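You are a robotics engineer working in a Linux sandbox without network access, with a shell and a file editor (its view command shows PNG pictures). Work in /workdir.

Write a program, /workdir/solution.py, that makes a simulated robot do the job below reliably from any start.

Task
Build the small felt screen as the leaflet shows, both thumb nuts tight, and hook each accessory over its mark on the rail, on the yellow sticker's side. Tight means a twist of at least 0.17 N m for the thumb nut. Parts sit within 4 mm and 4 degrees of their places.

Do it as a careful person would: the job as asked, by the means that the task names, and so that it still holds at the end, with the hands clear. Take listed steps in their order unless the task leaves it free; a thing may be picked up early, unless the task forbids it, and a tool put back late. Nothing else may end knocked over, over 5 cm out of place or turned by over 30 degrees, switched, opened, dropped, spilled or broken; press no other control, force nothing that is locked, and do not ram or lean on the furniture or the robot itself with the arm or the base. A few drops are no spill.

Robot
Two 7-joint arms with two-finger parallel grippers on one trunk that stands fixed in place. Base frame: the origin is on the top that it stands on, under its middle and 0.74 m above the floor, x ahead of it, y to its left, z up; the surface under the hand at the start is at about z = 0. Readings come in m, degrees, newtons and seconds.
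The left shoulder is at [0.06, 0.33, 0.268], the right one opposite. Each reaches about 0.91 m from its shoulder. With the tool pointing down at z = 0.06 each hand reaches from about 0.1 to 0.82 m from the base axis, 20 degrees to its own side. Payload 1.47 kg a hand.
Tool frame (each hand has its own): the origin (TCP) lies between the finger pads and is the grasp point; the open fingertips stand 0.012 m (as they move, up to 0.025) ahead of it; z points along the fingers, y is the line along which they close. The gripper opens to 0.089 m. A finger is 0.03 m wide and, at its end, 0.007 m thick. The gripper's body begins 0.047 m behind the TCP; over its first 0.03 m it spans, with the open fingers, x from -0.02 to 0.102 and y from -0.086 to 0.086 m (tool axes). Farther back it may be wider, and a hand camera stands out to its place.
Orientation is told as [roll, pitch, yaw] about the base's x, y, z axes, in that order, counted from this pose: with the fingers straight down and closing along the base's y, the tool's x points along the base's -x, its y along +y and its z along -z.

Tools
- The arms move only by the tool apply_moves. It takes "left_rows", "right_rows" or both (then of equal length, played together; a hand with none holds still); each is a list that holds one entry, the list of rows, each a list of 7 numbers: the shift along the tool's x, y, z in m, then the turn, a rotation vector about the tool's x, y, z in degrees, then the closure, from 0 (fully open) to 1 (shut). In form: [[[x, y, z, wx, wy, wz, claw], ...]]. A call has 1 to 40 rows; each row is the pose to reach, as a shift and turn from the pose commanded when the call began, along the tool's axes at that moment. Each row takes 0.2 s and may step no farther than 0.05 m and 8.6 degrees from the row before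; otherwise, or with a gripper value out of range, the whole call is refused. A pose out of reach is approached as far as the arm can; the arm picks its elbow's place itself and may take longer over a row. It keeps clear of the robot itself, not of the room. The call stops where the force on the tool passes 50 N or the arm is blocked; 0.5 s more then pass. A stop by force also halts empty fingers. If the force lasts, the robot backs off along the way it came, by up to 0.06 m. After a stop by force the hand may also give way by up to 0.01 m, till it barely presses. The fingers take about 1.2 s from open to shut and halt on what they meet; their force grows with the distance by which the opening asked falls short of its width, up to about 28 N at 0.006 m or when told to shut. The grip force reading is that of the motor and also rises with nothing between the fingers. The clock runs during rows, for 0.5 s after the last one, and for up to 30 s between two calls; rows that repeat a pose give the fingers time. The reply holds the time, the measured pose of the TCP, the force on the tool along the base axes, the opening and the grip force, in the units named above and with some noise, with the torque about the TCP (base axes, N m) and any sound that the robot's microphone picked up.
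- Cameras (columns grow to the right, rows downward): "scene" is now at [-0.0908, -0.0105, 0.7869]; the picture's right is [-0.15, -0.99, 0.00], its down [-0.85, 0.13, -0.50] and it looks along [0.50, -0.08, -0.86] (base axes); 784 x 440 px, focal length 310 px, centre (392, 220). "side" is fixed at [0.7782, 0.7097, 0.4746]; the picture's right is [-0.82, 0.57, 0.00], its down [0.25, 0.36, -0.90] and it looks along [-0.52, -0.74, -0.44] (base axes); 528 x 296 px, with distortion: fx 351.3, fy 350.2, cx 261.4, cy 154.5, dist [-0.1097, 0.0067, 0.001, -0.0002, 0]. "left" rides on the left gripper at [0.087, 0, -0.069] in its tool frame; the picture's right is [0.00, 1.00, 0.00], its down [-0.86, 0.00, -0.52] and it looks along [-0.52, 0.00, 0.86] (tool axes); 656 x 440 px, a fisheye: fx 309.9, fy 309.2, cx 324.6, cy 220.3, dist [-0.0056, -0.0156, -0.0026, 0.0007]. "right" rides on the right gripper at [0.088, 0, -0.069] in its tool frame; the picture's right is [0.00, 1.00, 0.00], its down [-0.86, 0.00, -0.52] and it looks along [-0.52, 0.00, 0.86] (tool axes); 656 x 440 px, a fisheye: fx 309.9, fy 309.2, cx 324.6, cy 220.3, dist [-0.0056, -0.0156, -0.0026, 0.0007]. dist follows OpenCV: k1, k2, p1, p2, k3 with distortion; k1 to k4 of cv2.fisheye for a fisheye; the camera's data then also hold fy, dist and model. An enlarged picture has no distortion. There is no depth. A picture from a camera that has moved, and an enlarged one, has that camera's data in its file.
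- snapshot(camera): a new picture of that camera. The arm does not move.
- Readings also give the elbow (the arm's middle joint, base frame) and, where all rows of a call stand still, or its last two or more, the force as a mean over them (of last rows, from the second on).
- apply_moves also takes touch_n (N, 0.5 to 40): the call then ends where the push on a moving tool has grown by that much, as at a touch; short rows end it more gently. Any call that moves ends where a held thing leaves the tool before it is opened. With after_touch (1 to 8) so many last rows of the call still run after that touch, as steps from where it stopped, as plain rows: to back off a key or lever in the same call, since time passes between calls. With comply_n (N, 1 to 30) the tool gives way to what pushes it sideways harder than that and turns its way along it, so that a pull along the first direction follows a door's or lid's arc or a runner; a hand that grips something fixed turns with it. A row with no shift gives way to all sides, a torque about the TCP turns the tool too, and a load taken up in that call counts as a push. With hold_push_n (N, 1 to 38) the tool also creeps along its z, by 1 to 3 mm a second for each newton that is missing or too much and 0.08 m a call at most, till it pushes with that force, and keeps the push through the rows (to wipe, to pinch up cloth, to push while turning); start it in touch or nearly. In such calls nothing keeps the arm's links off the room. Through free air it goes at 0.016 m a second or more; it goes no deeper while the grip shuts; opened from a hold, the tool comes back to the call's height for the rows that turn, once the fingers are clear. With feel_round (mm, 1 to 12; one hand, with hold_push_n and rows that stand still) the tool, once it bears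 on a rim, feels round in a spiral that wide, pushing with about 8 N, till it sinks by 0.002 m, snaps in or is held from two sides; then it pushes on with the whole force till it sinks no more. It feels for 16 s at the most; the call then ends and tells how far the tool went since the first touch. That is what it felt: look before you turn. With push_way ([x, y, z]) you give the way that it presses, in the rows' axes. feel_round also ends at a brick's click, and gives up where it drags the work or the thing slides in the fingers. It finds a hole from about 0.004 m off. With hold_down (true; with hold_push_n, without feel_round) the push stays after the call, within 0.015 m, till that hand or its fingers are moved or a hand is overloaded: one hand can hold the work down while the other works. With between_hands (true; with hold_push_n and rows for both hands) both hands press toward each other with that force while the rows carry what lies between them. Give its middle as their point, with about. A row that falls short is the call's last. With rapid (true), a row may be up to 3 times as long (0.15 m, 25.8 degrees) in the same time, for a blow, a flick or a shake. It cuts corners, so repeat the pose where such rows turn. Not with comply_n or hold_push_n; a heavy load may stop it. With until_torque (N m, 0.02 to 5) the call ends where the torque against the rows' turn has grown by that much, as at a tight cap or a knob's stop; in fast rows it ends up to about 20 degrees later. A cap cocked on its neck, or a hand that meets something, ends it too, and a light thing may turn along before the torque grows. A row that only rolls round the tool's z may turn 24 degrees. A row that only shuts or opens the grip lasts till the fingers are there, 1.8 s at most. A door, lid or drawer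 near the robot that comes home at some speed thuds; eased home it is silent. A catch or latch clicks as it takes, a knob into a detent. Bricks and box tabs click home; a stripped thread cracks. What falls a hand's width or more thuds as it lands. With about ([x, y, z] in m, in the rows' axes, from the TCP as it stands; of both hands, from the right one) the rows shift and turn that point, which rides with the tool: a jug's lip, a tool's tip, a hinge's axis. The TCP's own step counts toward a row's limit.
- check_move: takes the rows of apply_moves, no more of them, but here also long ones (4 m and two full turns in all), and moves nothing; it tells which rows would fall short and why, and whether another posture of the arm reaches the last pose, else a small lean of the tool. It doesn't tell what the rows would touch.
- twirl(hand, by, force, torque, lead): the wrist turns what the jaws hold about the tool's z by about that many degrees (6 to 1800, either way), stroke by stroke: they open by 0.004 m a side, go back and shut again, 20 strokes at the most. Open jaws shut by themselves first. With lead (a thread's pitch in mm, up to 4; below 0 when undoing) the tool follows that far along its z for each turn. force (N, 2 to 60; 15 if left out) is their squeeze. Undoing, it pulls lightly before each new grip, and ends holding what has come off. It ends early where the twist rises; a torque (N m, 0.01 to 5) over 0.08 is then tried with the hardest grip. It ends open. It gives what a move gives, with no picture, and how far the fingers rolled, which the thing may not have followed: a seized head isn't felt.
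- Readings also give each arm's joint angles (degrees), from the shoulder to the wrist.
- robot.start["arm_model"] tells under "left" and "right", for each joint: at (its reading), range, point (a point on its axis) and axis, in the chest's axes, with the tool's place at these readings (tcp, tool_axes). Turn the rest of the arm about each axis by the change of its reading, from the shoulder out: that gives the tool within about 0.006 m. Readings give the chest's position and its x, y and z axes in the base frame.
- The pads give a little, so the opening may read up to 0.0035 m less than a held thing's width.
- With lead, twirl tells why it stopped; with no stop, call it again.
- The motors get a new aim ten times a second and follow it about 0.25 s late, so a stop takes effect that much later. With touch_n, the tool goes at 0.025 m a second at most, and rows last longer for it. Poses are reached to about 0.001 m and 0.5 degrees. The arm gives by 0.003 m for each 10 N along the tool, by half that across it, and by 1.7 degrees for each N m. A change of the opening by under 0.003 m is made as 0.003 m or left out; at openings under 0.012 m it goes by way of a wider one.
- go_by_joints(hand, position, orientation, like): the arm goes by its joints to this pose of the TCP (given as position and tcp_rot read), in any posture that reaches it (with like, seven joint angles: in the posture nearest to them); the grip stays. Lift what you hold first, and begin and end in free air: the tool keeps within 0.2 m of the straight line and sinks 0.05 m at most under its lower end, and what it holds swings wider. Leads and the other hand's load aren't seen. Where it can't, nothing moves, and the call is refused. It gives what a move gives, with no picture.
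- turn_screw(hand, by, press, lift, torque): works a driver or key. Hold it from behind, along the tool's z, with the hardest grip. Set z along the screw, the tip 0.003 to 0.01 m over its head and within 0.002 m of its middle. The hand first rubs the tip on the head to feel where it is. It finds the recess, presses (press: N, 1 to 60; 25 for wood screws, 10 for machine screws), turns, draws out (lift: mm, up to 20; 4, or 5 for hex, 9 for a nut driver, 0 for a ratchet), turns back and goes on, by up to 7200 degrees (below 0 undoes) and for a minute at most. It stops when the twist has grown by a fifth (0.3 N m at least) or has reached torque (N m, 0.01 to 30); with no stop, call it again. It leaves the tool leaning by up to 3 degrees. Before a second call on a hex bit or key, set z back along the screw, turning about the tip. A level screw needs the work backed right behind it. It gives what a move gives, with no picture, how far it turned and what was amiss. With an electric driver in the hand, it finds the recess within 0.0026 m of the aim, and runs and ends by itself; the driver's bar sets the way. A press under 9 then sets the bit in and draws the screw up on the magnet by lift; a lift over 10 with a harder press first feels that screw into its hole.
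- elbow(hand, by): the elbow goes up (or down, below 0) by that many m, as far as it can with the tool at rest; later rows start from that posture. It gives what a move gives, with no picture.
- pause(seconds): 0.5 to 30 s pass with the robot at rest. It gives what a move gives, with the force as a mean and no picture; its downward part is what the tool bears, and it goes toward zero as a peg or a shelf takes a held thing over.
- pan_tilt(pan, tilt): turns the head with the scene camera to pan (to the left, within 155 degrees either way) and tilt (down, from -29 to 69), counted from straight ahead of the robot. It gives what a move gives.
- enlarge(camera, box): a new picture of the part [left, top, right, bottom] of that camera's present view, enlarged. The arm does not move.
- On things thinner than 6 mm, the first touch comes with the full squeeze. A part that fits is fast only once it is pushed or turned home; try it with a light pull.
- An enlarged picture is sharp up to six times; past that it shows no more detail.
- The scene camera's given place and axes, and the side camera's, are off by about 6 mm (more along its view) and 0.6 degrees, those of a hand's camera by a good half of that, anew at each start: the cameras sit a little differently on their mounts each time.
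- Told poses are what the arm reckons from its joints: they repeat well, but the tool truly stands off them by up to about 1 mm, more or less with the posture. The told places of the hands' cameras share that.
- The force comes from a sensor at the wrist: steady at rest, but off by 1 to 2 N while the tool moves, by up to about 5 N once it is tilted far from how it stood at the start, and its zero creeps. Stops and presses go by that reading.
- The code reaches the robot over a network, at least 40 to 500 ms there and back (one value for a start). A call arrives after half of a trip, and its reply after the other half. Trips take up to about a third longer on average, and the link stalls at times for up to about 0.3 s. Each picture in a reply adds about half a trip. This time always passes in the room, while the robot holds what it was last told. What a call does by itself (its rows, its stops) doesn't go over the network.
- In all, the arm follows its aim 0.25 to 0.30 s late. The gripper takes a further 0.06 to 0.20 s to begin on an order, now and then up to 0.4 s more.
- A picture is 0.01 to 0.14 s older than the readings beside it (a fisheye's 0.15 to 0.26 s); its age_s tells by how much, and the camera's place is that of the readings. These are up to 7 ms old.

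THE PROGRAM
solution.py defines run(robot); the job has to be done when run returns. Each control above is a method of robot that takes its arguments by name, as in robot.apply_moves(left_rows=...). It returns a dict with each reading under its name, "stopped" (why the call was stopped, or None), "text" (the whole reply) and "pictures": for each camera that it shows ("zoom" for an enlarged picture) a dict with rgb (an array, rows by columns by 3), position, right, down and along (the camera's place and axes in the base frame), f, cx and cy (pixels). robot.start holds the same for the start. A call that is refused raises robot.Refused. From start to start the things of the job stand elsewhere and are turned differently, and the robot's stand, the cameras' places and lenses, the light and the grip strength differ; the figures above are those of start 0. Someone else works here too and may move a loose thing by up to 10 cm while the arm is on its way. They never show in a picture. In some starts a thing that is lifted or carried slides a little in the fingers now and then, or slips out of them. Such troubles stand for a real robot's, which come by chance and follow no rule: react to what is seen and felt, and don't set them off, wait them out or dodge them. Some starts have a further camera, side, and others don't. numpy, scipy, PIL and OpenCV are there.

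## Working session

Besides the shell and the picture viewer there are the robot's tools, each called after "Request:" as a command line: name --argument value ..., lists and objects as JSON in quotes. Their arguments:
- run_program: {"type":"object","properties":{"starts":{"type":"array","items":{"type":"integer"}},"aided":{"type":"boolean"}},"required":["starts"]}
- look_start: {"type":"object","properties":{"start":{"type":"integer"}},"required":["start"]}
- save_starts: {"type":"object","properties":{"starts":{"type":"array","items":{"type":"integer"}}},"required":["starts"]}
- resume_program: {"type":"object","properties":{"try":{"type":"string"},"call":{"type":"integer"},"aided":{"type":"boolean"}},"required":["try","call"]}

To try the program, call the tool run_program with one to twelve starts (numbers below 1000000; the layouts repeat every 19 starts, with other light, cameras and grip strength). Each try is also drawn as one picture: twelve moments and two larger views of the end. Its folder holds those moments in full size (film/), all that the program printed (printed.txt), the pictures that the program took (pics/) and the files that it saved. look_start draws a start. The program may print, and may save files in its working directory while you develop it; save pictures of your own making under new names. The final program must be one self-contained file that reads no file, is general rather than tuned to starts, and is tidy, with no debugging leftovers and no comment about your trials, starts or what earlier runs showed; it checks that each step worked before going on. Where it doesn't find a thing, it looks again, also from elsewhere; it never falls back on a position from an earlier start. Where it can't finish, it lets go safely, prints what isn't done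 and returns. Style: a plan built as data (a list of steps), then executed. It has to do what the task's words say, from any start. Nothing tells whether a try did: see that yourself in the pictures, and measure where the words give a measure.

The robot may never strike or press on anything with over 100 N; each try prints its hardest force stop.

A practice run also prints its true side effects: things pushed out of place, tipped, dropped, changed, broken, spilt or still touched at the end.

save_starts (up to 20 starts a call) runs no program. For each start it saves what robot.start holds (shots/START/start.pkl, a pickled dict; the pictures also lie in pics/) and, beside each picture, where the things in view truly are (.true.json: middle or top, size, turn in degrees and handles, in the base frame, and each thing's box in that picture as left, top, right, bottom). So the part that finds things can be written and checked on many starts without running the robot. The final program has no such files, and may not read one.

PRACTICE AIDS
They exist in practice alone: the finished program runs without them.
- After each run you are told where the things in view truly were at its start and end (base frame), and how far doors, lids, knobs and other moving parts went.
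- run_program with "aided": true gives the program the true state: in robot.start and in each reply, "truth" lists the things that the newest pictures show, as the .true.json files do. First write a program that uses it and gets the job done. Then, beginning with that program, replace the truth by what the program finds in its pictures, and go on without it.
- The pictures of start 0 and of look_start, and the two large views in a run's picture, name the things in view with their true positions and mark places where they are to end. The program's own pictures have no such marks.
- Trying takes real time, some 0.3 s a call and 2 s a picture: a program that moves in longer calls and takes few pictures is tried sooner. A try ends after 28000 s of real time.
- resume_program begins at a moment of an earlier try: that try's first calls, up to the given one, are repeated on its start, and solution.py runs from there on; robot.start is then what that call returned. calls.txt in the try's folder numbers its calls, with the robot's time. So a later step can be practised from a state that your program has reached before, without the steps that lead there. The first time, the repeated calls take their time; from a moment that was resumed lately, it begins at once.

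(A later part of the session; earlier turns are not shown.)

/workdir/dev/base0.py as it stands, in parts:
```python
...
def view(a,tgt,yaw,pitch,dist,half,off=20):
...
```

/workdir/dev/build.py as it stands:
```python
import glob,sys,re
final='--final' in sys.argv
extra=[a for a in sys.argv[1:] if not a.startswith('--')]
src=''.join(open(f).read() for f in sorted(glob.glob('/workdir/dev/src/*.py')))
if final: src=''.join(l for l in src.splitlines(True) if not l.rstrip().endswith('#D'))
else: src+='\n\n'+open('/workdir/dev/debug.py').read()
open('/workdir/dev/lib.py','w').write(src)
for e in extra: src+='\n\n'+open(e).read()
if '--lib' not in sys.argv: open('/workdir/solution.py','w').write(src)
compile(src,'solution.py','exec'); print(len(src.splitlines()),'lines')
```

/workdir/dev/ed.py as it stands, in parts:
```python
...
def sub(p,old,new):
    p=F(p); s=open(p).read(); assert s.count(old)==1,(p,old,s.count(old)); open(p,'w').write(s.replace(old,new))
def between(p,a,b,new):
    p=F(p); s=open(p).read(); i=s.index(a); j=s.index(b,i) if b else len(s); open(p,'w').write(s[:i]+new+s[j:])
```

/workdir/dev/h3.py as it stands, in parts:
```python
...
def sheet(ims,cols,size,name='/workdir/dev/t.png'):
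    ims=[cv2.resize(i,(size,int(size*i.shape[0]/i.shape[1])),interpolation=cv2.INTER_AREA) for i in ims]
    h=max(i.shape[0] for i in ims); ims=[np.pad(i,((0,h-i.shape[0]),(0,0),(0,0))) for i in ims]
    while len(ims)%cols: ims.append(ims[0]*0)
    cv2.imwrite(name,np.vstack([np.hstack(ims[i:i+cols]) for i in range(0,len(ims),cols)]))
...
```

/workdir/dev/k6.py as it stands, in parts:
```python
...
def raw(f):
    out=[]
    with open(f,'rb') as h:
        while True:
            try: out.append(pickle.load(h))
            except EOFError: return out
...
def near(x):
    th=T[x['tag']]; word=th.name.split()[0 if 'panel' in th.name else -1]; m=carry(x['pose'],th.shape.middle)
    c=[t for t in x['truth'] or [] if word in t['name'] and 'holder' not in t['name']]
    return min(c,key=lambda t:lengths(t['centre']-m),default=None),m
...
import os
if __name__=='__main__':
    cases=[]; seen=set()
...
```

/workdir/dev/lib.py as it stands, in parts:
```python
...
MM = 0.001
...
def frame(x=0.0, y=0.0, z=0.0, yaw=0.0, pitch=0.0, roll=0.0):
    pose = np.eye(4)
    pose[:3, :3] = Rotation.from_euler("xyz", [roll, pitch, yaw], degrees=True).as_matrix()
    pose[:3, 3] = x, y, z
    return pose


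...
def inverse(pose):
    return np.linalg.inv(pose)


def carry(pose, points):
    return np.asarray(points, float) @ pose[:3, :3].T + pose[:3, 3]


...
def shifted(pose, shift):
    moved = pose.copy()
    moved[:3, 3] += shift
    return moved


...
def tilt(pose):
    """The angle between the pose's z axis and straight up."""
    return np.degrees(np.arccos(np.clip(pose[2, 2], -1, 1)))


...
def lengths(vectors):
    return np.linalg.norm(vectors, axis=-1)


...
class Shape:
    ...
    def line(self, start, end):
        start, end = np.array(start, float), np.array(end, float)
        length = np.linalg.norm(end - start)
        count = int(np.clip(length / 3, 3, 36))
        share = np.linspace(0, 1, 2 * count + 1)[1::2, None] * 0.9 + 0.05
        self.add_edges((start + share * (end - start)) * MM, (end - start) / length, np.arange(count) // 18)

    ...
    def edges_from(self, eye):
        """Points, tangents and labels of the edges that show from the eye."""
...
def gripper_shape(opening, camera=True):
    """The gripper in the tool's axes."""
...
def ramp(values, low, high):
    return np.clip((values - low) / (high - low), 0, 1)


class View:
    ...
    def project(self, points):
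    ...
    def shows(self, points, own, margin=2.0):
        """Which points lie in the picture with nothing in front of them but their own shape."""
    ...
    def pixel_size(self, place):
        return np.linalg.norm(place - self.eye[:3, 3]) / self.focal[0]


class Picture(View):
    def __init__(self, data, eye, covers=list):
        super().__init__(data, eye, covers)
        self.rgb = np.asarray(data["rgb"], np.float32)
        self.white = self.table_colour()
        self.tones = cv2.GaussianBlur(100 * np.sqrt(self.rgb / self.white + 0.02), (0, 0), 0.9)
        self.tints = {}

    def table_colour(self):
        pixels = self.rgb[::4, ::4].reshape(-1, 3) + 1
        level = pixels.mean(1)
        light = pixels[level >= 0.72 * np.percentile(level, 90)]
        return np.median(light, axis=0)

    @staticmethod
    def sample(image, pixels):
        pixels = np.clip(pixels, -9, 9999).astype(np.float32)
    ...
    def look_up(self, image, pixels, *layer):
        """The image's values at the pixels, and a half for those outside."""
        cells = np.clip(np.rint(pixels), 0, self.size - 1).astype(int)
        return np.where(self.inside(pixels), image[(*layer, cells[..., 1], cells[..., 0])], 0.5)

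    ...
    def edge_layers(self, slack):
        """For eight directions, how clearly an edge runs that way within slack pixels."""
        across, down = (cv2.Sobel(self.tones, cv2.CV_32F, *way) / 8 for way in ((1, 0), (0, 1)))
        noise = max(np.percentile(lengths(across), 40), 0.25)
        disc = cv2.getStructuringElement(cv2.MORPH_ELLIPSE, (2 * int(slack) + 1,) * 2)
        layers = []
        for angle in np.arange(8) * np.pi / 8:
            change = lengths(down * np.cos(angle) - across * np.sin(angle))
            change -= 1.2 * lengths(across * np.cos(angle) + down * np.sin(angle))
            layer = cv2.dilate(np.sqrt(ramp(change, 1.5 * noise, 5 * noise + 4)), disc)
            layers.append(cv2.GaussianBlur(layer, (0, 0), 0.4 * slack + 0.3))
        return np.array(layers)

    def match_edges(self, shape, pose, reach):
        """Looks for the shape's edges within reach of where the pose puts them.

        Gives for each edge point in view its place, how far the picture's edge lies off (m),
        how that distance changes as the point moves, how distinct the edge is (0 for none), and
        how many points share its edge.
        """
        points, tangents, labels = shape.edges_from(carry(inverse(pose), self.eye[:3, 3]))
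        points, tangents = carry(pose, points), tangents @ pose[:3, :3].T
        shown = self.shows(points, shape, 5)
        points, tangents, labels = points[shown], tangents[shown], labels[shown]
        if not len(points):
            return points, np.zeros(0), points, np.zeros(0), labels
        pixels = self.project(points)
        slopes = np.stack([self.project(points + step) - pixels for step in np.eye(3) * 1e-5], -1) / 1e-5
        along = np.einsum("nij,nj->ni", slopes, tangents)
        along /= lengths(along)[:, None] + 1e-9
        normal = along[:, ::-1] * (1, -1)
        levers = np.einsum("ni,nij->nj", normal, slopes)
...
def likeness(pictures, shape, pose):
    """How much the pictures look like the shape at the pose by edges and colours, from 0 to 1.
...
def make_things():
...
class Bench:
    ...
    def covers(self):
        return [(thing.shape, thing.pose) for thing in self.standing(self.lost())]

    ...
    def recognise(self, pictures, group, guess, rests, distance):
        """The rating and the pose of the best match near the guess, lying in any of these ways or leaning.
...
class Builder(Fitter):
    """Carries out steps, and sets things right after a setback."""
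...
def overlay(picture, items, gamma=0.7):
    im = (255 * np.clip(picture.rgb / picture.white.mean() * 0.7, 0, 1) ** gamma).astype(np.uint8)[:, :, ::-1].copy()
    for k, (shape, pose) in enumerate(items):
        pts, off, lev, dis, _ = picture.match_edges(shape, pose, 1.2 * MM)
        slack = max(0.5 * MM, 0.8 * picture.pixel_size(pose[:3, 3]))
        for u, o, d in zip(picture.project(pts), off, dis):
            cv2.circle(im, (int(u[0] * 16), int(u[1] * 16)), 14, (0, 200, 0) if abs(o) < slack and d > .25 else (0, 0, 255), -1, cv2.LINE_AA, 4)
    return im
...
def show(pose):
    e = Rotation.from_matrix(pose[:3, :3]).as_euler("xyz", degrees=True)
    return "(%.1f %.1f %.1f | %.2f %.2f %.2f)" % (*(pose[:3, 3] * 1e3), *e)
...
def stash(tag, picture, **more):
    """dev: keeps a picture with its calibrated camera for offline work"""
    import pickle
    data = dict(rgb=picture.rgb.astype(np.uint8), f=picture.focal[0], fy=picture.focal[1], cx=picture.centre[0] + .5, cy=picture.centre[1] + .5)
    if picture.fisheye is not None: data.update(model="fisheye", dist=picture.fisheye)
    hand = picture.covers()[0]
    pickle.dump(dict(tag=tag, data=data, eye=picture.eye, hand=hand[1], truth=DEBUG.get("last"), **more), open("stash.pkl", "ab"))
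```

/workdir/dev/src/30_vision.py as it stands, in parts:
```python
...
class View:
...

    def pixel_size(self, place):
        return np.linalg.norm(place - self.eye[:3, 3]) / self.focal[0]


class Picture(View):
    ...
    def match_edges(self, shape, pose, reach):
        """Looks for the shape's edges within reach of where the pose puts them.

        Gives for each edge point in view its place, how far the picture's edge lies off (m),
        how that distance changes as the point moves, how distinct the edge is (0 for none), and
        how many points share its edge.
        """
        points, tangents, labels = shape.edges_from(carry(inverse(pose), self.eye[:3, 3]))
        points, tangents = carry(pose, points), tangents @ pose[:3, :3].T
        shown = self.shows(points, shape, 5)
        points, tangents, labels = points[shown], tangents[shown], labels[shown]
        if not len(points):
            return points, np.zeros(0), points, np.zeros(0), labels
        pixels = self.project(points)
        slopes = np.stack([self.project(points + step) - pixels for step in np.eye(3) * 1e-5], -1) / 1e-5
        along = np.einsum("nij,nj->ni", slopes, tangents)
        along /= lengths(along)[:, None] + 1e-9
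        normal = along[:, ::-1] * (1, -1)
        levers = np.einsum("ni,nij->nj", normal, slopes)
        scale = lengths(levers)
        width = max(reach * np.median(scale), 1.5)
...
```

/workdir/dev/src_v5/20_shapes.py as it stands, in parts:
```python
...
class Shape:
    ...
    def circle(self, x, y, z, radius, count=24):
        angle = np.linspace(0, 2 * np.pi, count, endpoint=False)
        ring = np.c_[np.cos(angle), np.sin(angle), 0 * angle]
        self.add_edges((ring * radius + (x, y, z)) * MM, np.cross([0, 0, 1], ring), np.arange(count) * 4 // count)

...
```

```bash
cd /workdir && cat > dev/k9.py <<'E'
from k6 import *
def stages(f):
    st=raw(f); i=0; out=[]
    while i<len(st):
        j=i
        while j<len(st) and st[j]['tag']==st[i]['tag'] and np.array_equal(st[j]['pose'],st[i]['pose']): j+=1
        out.append(st[i:j]); i=j
    return out
def bench(g):
    bb=Builder.__new__(Builder); bb.things=make_things(); bb.arms=[]
    for k,(p,l) in g[0]['things'].items(): bb.things[k].pose,bb.things[k].lost=p,l
    pics=[]
    for x in g:
        hand=[(gripper_shape(round(x.get('width',.0888),3),camera=False),x['hand'])]; pics.append(Picture(x['data'],x['eye'],lambda hand=hand:hand+bb.covers()))
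    return bb,pics
if __name__=='__main__':
    ims=[]
    for f in sorted(glob.glob('/workdir/runs/045*/stash.pkl')):
        for n,g in enumerate(stages(f)):
            if 'post' in g[0]['tag'] and 'holder' not in g[0]['tag'] and g[0]['stage']==2:
                tr,m=near(g[0]); d=lengths(tr['centre']-m) if tr else 9
                bb,pics=bench(g); th=bb.things[g[0]['tag']]; r=likeness(pics,th.shape,g[0]['pose'])
                print(f[18:27],n,'d%.0f'%(d*1e3),'t%.0f'%tilt(g[0]['pose']),'z%.0f'%(m[2]*1e3),'%.2f'%r)
                if d>.012 and r>.4:
                    im=overlay(pics[0],[(th.shape,g[0]['pose'])]); cv2.putText(im,f[23:27]+' %d'%n,(10,50),0,1.5,(255,0,0),3); ims.append(im)
    sheet(ims,4,400)
E
cd dev && python3 build.py --lib >/dev/null; python3 k9.py
```

```text
start104/ 19 d0 t0 z89 0.75
start104/ 21 d1 t90 z13 0.77
start104/ 25 d2 t90 z12 0.60
start104/ 27 d1 t0 z89 0.81
start107/ 19 d0 t0 z101 0.81
start107/ 21 d1 t91 z11 0.55
start107/ 23 d0 t90 z10 0.56
start107/ 25 d1 t90 z9 0.53
start107/ 27 d0 t0 z89 0.84
start112/ 19 d1 t9 z101 0.92
start112/ 21 d1 t0 z89 0.89
start113/ 19 d1 t0 z89 0.80
start113/ 21 d1 t0 z89 0.75
start114/ 19 d0 t8 z101 0.93
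start114/ 21 d144 t90 z44 0.76
start115/ 19 d1 t0 z89 0.72
start115/ 21 d1 t0 z89 0.74
start115/ 23 d1 t90 z10 0.55
start115/ 25 d1 t0 z89 0.84
start116/ 19 d0 t0 z89 0.87
start116/ 21 d115 t88 z33 0.68
start116/ 23 d2 t13 z89 0.89
start117/ 19 d2 t0 z101 0.71
start117/ 21 d24 t90 z9 0.56
start117/ 23 d2 t90 z10 0.64
start117/ 25 d3 t0 z88 0.72
start118/ 19 d7 t94 z16 0.72
start118/ 21 d1 t0 z89 0.80
start118/ 23 d2 t90 z9 0.65
start118/ 25 d1 t0 z89 0.80
start120/ 19 d1 t90 z9 0.53
start120/ 21 d4 t88 z14 0.54
start120/ 23 d37 t84 z31 0.61
start120/ 25 d3 t96 z29 0.54
start120/ 27 d1 t0 z89 0.68
start120/ 29 d1 t0 z90 0.74
start59/s 19 d13 t0 z88 0.69
start59/s 21 d1098 t90 z10 0.37
start59/s 23 d500 t88 z19 0.38
start59/s 25 d553 t3 z91 0.37
start59/s 27 d325 t112 z69 0.57
start59/s 29 d2 t0 z89 0.83
start59/s 31 d253 t151 z101 0.67
start59/s 33 d258 t110 z42 0.65
start59/s 35 d235 t88 z21 0.58
start74/s 19 d0 t90 z13 0.84
start74/s 23 d0 t9 z101 0.86
start74/s 25 d133 t124 z63 0.66
start74/s 27 d8 t91 z26 0.58
start74/s 33 d1 t0 z88 0.77
```

View /workdir/dev/t.png

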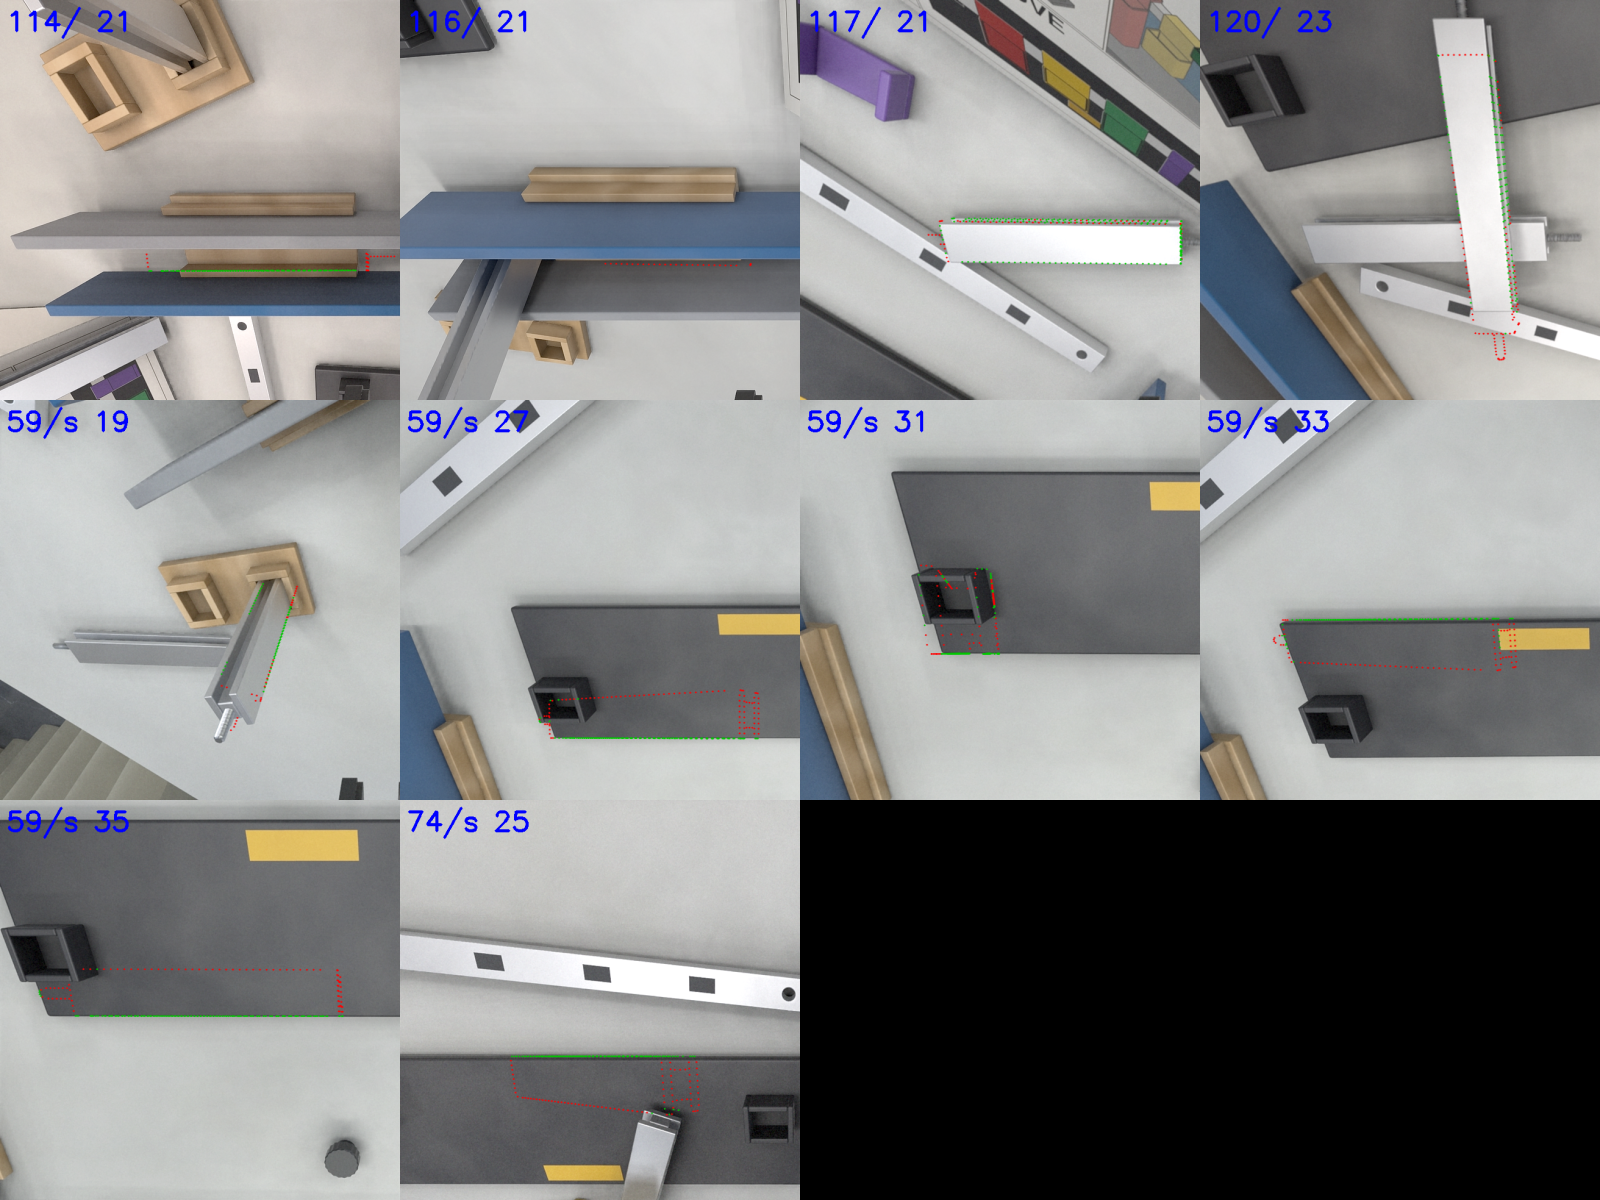

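```bash
cd /workdir && cp -r dev/src dev/src_v6 && cat dev/ed.py | head -30 && python3 - <<'E'
import sys; sys.path.insert(0,'dev')
from ed import *
sub('30','''        self.tints = {}

''','''        self.tints = {}
        self.heeded = np.ones(self.size[::-1], np.uint8)

    def ignore_known_edges(self):
        """From now on takes no notice of edges that belong to what is known to be in view."""
        points = np.vstack([self.match_edges(shape, pose, 1 * MM)[0] for shape, pose in self.covers()])
        for point, pixel in zip(points, np.rint(self.project(points)).astype(int).tolist()):
            cv2.circle(self.heeded, pixel, round(max(2 * MM / self.pixel_size(point), 2)), 0, -1)

''')
sub('30','''ramp(change, 1.5 * noise, 5 * noise + 4)), disc)''','''ramp(change * self.heeded, 1.5 * noise, 5 * noise + 4)), disc)''')
sub('30','''        shown = self.shows(points, shape, 5)
''','''        shown = self.shows(points, shape, 5) & (self.look_up(self.heeded, self.project(points)) > 0)
''')
E
grep -n "def edges_from" -A32 dev/src/20_shapes.py; grep -n "def photograph" -A28 dev/src/40_motion.py; nproc
```

```text
import glob
def F(k): return glob.glob('/workdir/dev/src/%s*'%k)[0] if '/' not in k else k
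def sub(p,old,new):
    p=F(p); s=open(p).read(); assert s.count(old)==1,(p,old,s.count(old)); open(p,'w').write(s.replace(old,new))
def between(p,a,b,new):
    p=F(p); s=open(p).read(); i=s.index(a); j=s.index(b,i) if b else len(s); open(p,'w').write(s[:i]+new+s[j:])
120:    def edges_from(self, eye):
121-        """Points, tangents and labels of the edges that show from the eye."""
122-        points, tangents, labels = [self.points], [self.tangents], [self.labels]
123-        for x, y, low, high, radius in self.drums:
124-            distance = np.hypot(eye[0] - x, eye[1] - y)
125-            for side in (-1, 1) if distance > 3 * radius else ():
126-                angle = np.arctan2(eye[1] - y, eye[0] - x) + side * np.arccos(radius / distance)
127-                heights = np.linspace(low, high, 10)[1:-1]
128-                points.append([(x + radius * np.cos(angle), y + radius * np.sin(angle), z) for z in heights])
129-                tangents.append([(0, 0, 1)] * len(heights))
130-                labels.append([labels[-1][-1] + 1] * len(heights))
131-        points, tangents, labels = np.vstack(points), np.vstack(tangents), np.concatenate(labels)
132-        shown = ~self.hides(points, eye)
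133-        return points[shown], tangents[shown], labels[shown]
134-
135-
136-def span(middle, size):
137-    return middle - size / 2, middle + size / 2
138-
139-
140-def foot_shape():
141-    shape = Shape("dark")
142-    shape.box(span(0, 350), span(0, 105), (2, 10), "top bottom", 0.25)
143-    for x in (-150, 150):
144-        for side in (-1, 1):
145-            shape.box(span(x + side * 15.25, 4), span(12.5, 28.5), (10, 32), "")
146-            shape.box(span(x, 34.5), span(12.5 + side * 12.25, 4), (10, 32), "")
147-        shape.rectangle(span(x, 27.4), span(12.5, 21.1), 31.7)
148-        shape.rectangle(span(x, 33.9), span(12.5, 27.8), 31.7)
149-        shape.rectangle(span(x, 34.5), span(12.5, 28.5), 10.1)
150-    shape.rectangle((-30, 30), (-47.6, -33.3), 10.4)
151-    shape.paint("yellow", (0, -22, 22), (-40.5,), (10,))
152-    shape.paint("dark", (-165, 165, -110, 110, -50, 50), (44, -40), (10,))
190:    def photograph(self, covers, points=None, margin=15 * MM):
191-        """An enlarged picture round the points, or the whole view if they fill much of it."""
192-        view, half = View(self.lens, self.pose @ self.mount), np.inf
193-        if points is not None:
194-            points = np.atleast_2d(points)
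195-            pixels = np.clip(view.project(points), 0, view.size)
196-            half = max(np.ptp(pixels, axis=0).max() / 2 + margin / view.pixel_size(points.mean(0)), 50)
197-        if half > 150:
198-            data = self.robot.snapshot(camera=self.side)["pictures"][self.side]
199-        else:
200-            middle = np.clip((pixels.min(0) + pixels.max(0)) / 2, half, view.size - half)
201-            box = [int(value) for value in (*(middle - half), *(middle + half))]
202-            data = self.robot.enlarge(camera=self.side, box=box)["pictures"]["zoom"]
203-        hand = self.hand_and_load(camera=False)
204-        return Picture(data, view.eye, lambda: hand + covers())
205-
206-    def hand_and_load(self, camera=True):
207-        """Their shapes and poses."""
208-        load = [(self.load.shape, self.pose @ self.hold)] if self.load else []
209-        return [(gripper_shape(round(self.width, 3), camera), self.pose), *load]
210-
211-
212-# ---------------------------------------------------------------- free space
213-
214-class Obstacles:
215-    """Boxes with a rounded margin, which also serve as balls and upright rods."""
216-
217-    def __init__(self):
218-        self.poses, self.halves, self.radii = np.zeros((0, 4, 4)), np.zeros((0, 3)), np.zeros(0)
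2
```

```bash
cd /workdir && sed -n 1,119p dev/src/20_shapes.py; grep -n "def post_shape" -A26 dev/src/20_shapes.py; grep -n "def gripper_shape" -B2 -A28 dev/src/20_shapes.py
```

```text
# ---------------------------------------------------------------- models of the parts

class Shape:
    """A rigid thing as boxes and upright cylinders, with the edges and colours that a camera sees.

    The building methods take mm.
    """

    def __init__(self, colour=None):
        self.colour = colour
        self.boxes = np.zeros((0, 2, 3))
        self.drums = []
        self.points = np.zeros((0, 3))
        self.tangents = np.zeros((0, 3))
        self.labels = np.zeros(0, int)
        self.spots, self.marks = [], []
        self.members = [self]

    def add_edges(self, points, tangents, labels=0):
        """Points with the same label belong to one edge."""
        labels = np.broadcast_to(labels, len(points)) + self.labels.max(initial=0) + 1
        self.points = np.vstack([self.points, points])
        self.tangents = np.vstack([self.tangents, np.broadcast_to(tangents, np.shape(points))])
        self.labels = np.r_[self.labels, labels]

    def line(self, start, end):
        start, end = np.array(start, float), np.array(end, float)
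        length = np.linalg.norm(end - start)
        count = int(np.clip(length / 3, 3, 36))
        share = np.linspace(0, 1, 2 * count + 1)[1::2, None] * 0.9 + 0.05
        self.add_edges((start + share * (end - start)) * MM, (end - start) / length, np.arange(count) // 18)

    def rectangle(self, xs, ys, z):
        for x in xs:
            self.line((x, ys[0], z), (x, ys[1], z))
        for y in ys:
            self.line((xs[0], y, z), (xs[1], y, z))

    def circle(self, x, y, z, radius, count=24):
        angle = np.linspace(0, 2 * np.pi, count, endpoint=False)
        ring = np.c_[np.cos(angle), np.sin(angle), 0 * angle]
        self.add_edges((ring * radius + (x, y, z)) * MM, np.cross([0, 0, 1], ring), np.arange(count) * 4 // count)

    def box(self, xs, ys, zs, edges="top bottom sides", inset=0.15):
        """A solid; its edges are drawn in a little because they are rounded."""
        self.boxes = np.vstack([self.boxes, [np.array([xs, ys, zs]).T * MM]])
        xs, ys, zs = ((low + inset, high - inset) for low, high in (xs, ys, zs))
        if "top" in edges:
            self.rectangle(xs, ys, zs[1])
        if "bottom" in edges:
            self.rectangle(xs, ys, zs[0])
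        if "sides" in edges:
            for x, y in itertools.product(xs, ys):
                self.line((x, y, zs[0]), (x, y, zs[1]))

    def drum(self, radius, low, high):
        self.drums.append((0.0, 0.0, low * MM, high * MM, radius * MM))

    def paint(self, colour, xs, ys, zs):
        self.spots += [(colour, np.array(spot) * MM) for spot in itertools.product(xs, ys, zs)]

    def spots_at(self, pose):
        """The colours and places of the spots; marks show only while the top is up."""
        return self.marks + self.spots if tilt(pose) < 40 else self.spots

    def include(self, other, pose):
        """Adds another shape; one with solids may be turned by quarter turns only."""
        self.add_edges(carry(pose, other.points), other.tangents @ pose[:3, :3].T, other.labels)
        self.spots += [(colour, carry(pose, spot)) for colour, spot in other.spots]
        self.boxes = np.vstack([self.boxes, np.sort(carry(pose, other.boxes), axis=1)])
        self.drums += [(*carry(pose, (x, y, low)), carry(pose, (x, y, high))[2], radius)
                       for x, y, low, high, radius in other.drums]
        self.members += other.members

    def above(self, height):
        """The same shape without the edges below a height (m)."""
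        upper, keep = copy.copy(self), self.points[:, 2] > height
        upper.points, upper.tangents, upper.labels = self.points[keep], self.tangents[keep], self.labels[keep]
        return upper

    def solids(self):
        """All solids as boxes."""
        drums = [[(x - r, y - r, low), (x + r, y + r, high)] for x, y, low, high, r in self.drums]
        return np.array([*self.boxes, *drums]).reshape(-1, 2, 3)

    def corners(self):
        return np.array([c for box in self.solids() for c in itertools.product(*box.T)])

    def middle(self):
        return (self.corners().min(0) + self.corners().max(0)) / 2

    def skin(self):
        """Points all over the solids' faces."""
        grids = []
        for low, high in self.solids():
            ticks = [np.linspace(a, b, int((b - a) / (11 * MM)) + 2) for a, b in zip(low, high)]
            grid = np.array(list(itertools.product(*ticks)))
            grids.append(grid[((grid == low) | (grid == high)).any(1)])
        return np.vstack(grids)

    def hides(self, points, eye, grow=-0.45 * MM):
        """Which of the points this shape covers from the eye; all in the shape's axes."""
        ray = eye - points
        ray[np.abs(ray) < 1e-9] = 1e-9
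        hidden = np.zeros(len(points), bool)
        for low, high in self.boxes:
            a, b = (low - grow - points) / ray, (high + grow - points) / ray
            enter, leave = np.minimum(a, b).max(1), np.maximum(a, b).min(1)
            hidden |= (enter < leave) & (leave > 0) & (enter < 1)
        for x, y, low, high, radius in self.drums:
            a, b = (low - grow - points[:, 2]) / ray[:, 2], (high + grow - points[:, 2]) / ray[:, 2]
            enter, leave = np.maximum(np.minimum(a, b), 0), np.minimum(np.maximum(a, b), 1)
            start, way = points[:, :2] - (x, y), ray[:, :2]
            nearest = np.clip(-(start * way).sum(1) / (way ** 2).sum(1), enter, leave)
            hidden |= (enter < leave) & (lengths(start + nearest[:, None] * way) < radius + grow)
        return hidden

156:def post_shape():
157-    shape = Shape()
158-    for side in (-1, 1):
159-        shape.box(span(0, 26), span(side * 7.6, 4.8), (0, 155), inset=0.1)
160-    shape.box(span(0, 14), span(0, 10.4), (0, 155), "")
161-    for x, z in itertools.product((-6.9, 6.9), (0.1, 154.9)):
162-        shape.line((x, -5, z), (x, 5, z))
163-    shape.drum(3, 155, 177)
164-    shape.circle(0, 0, 177.9, 2.0, 10)
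165-    shape.paint("edged", (0,), (0,), (150, 20, 85, 52, 118))
166-    shape.paint("plain", (-9, 9), (-7, 7), (150,))
167-    return shape
168-
169-
170-def panel_shape(colour, thickness=9):
171-    shape = Shape(colour if colour in HUES else None)
172-    shape.box(span(0, 284), span(0, thickness), (0, 66), inset=0.1)
173-    shape.paint(colour, (0, -132, 132, -90, 90, -45, 45), (0,), (63, 35))
174-    return shape
175-
176-
177-def rail_shape():
178-    shape = Shape()
179-    shape.box(span(0, 330), span(0, 20), (0, 14), inset=0.25)
180-    for x, z in itertools.product((-150, 150), (0, 14)):
181-        shape.circle(x, 0, z, 4.25, 12)
182-    for x in (-96, -32, 32, 96):
266-
267-@functools.lru_cache(None)
268:def gripper_shape(opening, camera=True):
269-    """The gripper in the tool's axes."""
270-    shape, tip, inner = Shape(), fingertip_reach(opening) / MM, opening / 2 / MM
271-    for side in (-1, 1):
272-        for half, ys, zs in ((16, (0, 7), (tip - 42, tip)), (10, (7, 13), (tip - 42, tip - 10)),
273-                             (16, (4, 18), (tip - 70, tip - 40)), (8, (18, 50 - inner / 6), (-85, tip - 50))):
274-            shape.box((-half, half), sorted(side * (inner + y) for y in ys), zs, "")
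275-    shape.box((-26, 32), (-52, 52), (-85, -47), "")
276-    shape.box((-37, 37), (-52, 52), (-160, -85), "")
277-    shape.box((-57, -37), (-20, 20), (-122, -81), "")
278-    if camera:
279-        shape.box((37, 80), (-6, 6), (-128, -88), "")
280-        shape.box((77, 113), (-13, 13), (-101, -65), "")
281-    return shape
282-
283-
```

```bash
cd /workdir && cp dev/src_v6/30_vision.py dev/src/30_vision.py && python3 - <<'E'
import sys; sys.path.insert(0,'dev')
from ed import *
sub('30','''    def pixel_size(self, place):''','''    def edges_in_view(self, shape, pose):
        """Points, tangents and labels of the shape's edges that show."""
        points, tangents, labels = shape.edges_from(carry(inverse(pose), self.eye[:3, 3]))
        points, tangents = carry(pose, points), tangents @ pose[:3, :3].T
        shown = self.shows(points, shape, 5)
        return points[shown], tangents[shown], labels[shown]

    def pixel_size(self, place):''')
sub('30','''        self.tints = {}

''','''        self.tints = {}
        self.heeded = np.ones(self.size[::-1], np.uint8)

    def ignore_known_edges(self):
        """From now on takes no notice of edges that belong to what is known to be in view."""
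        for shape, pose in self.covers():
            for point, tangent, _ in zip(*self.edges_in_view(shape, pose)):
                ends = np.rint(self.project(point + np.outer((-5 * MM, 5 * MM), tangent))).astype(int).tolist()
                cv2.line(self.heeded, *ends, 0, round(max(3 * MM / self.pixel_size(point), 4)))

''')
sub('30','''ramp(change, 1.5 * noise, 5 * noise + 4)), disc)''','''ramp(change * self.heeded, 1.5 * noise, 5 * noise + 4)), disc)''')
between('30','''        points, tangents, labels = shape.edges_from(carry(inverse(pose), self.eye[:3, 3]))
        points, tangents = carry(pose, points), tangents @ pose[:3, :3].T
        shown = self.shows(points, shape, 5)
        points, tangents, labels = points[shown]''','''        if not len(points):
            return points, np.zeros(0)''','''        points, tangents, labels = self.edges_in_view(shape, pose)
        heeded = self.look_up(self.heeded, self.project(points)) > 0
        points, tangents, labels = points[heeded], tangents[heeded], labels[heeded]
''')
E
cat > dev/k10.py <<'E'
from k9 import *
def job(c):
    f,n,g,prev=c
    out=[]
    for mask in MASKS:
        bb,pics=bench(g); th=bb.things[g[0]['tag']]
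        if g[0]['stage']==2: guess=prev[0]['pose']
        elif g[0]['distance']>.1: guess=th.pose
        else:
            e=pics[0].eye; p=e[:3,3]-e[:3,2]*(e[2,3]-.01)/e[2,2]; rest=th.rests[1]; guess=shifted(rest,(p-carry(rest,th.shape.middle))*(1,1,0))
        if mask:
            for p in pics: p.ignore_known_edges()
        lib.dump=lambda *a:None; lib.log=lambda *a,**k:None
        t0=time.time(); r,pose=bb.recognise(pics,{th.name:frame()},guess,th.rests,g[0]['distance'])
        x=dict(g[-1]); x['pose']=pose; x['truth']=sum((y['truth'] or [] for y in g),[]); tr,m=near(x)
        out.append('%.2f d%4.0f t%3.0f/%3d'%(r,lengths(tr['centre']-m)*1e3 if tr else 9999,tilt(pose),tr['tilt'] if tr else -1))
    x=dict(g[-1]); x['truth']=sum((y['truth'] or [] for y in g),[]); tr,m=near(x)
    return '%s %d s%d old d%4.0f t%3.0f | '%(f[23:27],n,g[0]['stage'],lengths(tr['centre']-m)*1e3 if tr else 9999,tilt(x['pose']))+' | '.join(out)
MASKS=[1]
if __name__=='__main__':
    cases=[]
    for f in sorted(glob.glob('/workdir/runs/045*/stash.pkl')):
        S=stages(f)
        for n,g in enumerate(S):
            if 'post' in g[0]['tag'] and 'holder' not in g[0]['tag']:
                tr,m=near(g[-1])
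                if g[0]['stage']==3 and not(tr and lengths(tr['centre']-m)<.004 and tilt(g[0]['pose'])<3 and n%3): cases.append((f,n,g,S[n-1]))
    print(len(cases),flush=True)
    for o in Pool(2).imap(job,cases): print(o,flush=True)
E
cd dev && python3 build.py --lib >/dev/null; time python3 k10.py
```

```text
40
104/ 18 s3 old d   0 t  0 | 0.53 d   0 t  0/  0
104/ 20 s3 old d   2 t 90 | 0.56 d   2 t 90/ 90
104/ 24 s3 old d   2 t 90 | 0.88 d   2 t 90/ 90
107/ 18 s3 old d   1 t  0 | 0.67 d   1 t  0/  0
107/ 20 s3 old d  21 t 90 | 0.41 d   2 t 90/ 90
107/ 22 s3 old d   1 t 90 | 0.60 d   1 t 90/ 90
107/ 24 s3 old d   1 t 90 | 0.70 d   1 t 90/ 90
112/ 18 s3 old d   1 t  9 | 0.79 d   1 t  9/  9
113/ 18 s3 old d   1 t  0 | 0.65 d   1 t  0/  0
114/ 18 s3 old d   1 t  8 | 0.77 d   1 t  8/  8
114/ 20 s3 old d 130 t123 | 0.19 d 131 t 74/  9
115/ 18 s3 old d   1 t  0 | 0.65 d   1 t  0/  0
115/ 22 s3 old d   0 t 90 | 0.79 d   0 t 90/ 90
115/ 24 s3 old d   1 t  0 | 0.72 d   1 t  0/  0
116/ 18 s3 old d   1 t  0 | 0.72 d   1 t  0/  0
116/ 20 s3 old d 112 t 90 | 0.44 d  13 t  0/ 13
116/ 22 s3 old d  12 t  0 | 0.32 d  63 t 72/ 13
117/ 18 s3 old d   2 t  0 | 0.61 d   1 t  0/  0
117/ 20 s3 old d  24 t 90 | 0.74 d   2 t 90/ 90
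117/ 22 s3 old d   2 t 90 | 0.52 d   2 t 90/ 90
117/ 24 s3 old d   2 t  0 | 0.49 d   3 t  0/  0
118/ 18 s3 old d  21 t 90 | 0.58 d  21 t 90/ 90
118/ 22 s3 old d   1 t 90 | 0.80 d   1 t 90/ 90
118/ 24 s3 old d   1 t  0 | 0.65 d   1 t  0/  0
120/ 18 s3 old d   2 t 90 | 0.75 d   2 t 90/ 90
120/ 20 s3 old d   1 t 90 | 0.62 d   1 t  0/  0
120/ 22 s3 old d   0 t 90 | 0.57 d   1 t 95/ 96
120/ 24 s3 old d   3 t 96 | 0.48 d   3 t 98/ 96
59/s 18 s3 old d   3 t  1 | 0.34 d  23 t 90/ 90
59/s 20 s3 old d1150 t 90 | 0.31 d1192 t 90/  0
59/s 22 s3 old d 512 t  0 | 0.10 d 739 t  0/ 90
59/s 24 s3 old d 553 t  3 | 0.21 d 623 t 90/ 90
59/s 26 s3 old d 337 t104 | 0.17 d 410 t 90/ 90
59/s 30 s3 old d 271 t 90 | 0.24 d 328 t112/ 90
59/s 32 s3 old d 236 t 90 | 0.37 d 345 t125/  0
59/s 34 s3 old d 224 t 90 | 0.15 d 299 t111/ 90
74/s 18 s3 old d  23 t 90 | 0.52 d  23 t 90/ 90
74/s 22 s3 old d   0 t  9 | 0.37 d  13 t  0/  9
74/s 24 s3 old d 134 t 90 | 0.33 d  66 t 88/ 97
Still running in the background as job /tmp/bash_jobs.1000/cf3ef22b001a (pid 13252).
```

```bash
cd /workdir/dev && cat /tmp/bash_jobs.1000/cf3ef22b001a/stdout | tail -2; cat > k11.py <<'E'
from k9 import *
ims=[]
for s,n in (('114',20),('116',22),('59',18),('74',24)):
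    g=stages('/workdir/runs/045_start%s/stash.pkl'%s)[n]; bb,pics=bench(g); th=bb.things[g[0]['tag']]
    print(s,[(t['name'][:7],np.round(np.array(t['centre'])*1e3),t['tilt']) for t in g[0]['truth'] if 'grooved' in t['name']],g[0]['distance'],lib.show(th.pose))
    for p in pics:
        p.ignore_known_edges(); im=overlay(p,[]); im[p.heeded==0]=im[p.heeded==0]*.5+(0,0,120); ims.append(im)
sheet(ims,3,520)
E
python3 k11.py
```

```text
74/s 22 s3 old d   0 t  9 | 0.37 d  13 t  0/  9
74/s 24 s3 old d 134 t 90 | 0.33 d  66 t 88/ 97
114 [('grooved', array([ 393., -435.,  101.]), 9), ('grooved', array([ 539., -220.,   82.]), 30)] 0.13 (512.1 -227.8 0.0 | 0.00 0.00 -77.70)
116 [('grooved', array([307., -88.,  99.]), 0), ('grooved', array([ 622., -403.,   89.]), 13)] 0.06 (609.8 -391.2 0.0 | 0.00 0.00 -53.73)
59 [('grooved', array([ 547., -619.,   10.]), 90), ('grooved', array([ 667., -507.,  101.]), 0)] 0.13 (604.6 -537.5 9.8 | -0.18 0.30 -62.91)
74 [('grooved', array([252.,  -4.,  18.]), 97), ('grooved', array([ 307., -301.,   13.]), 90)] 0.13 (420.6 -25.1 0.0 | 0.00 0.00 33.25)
```

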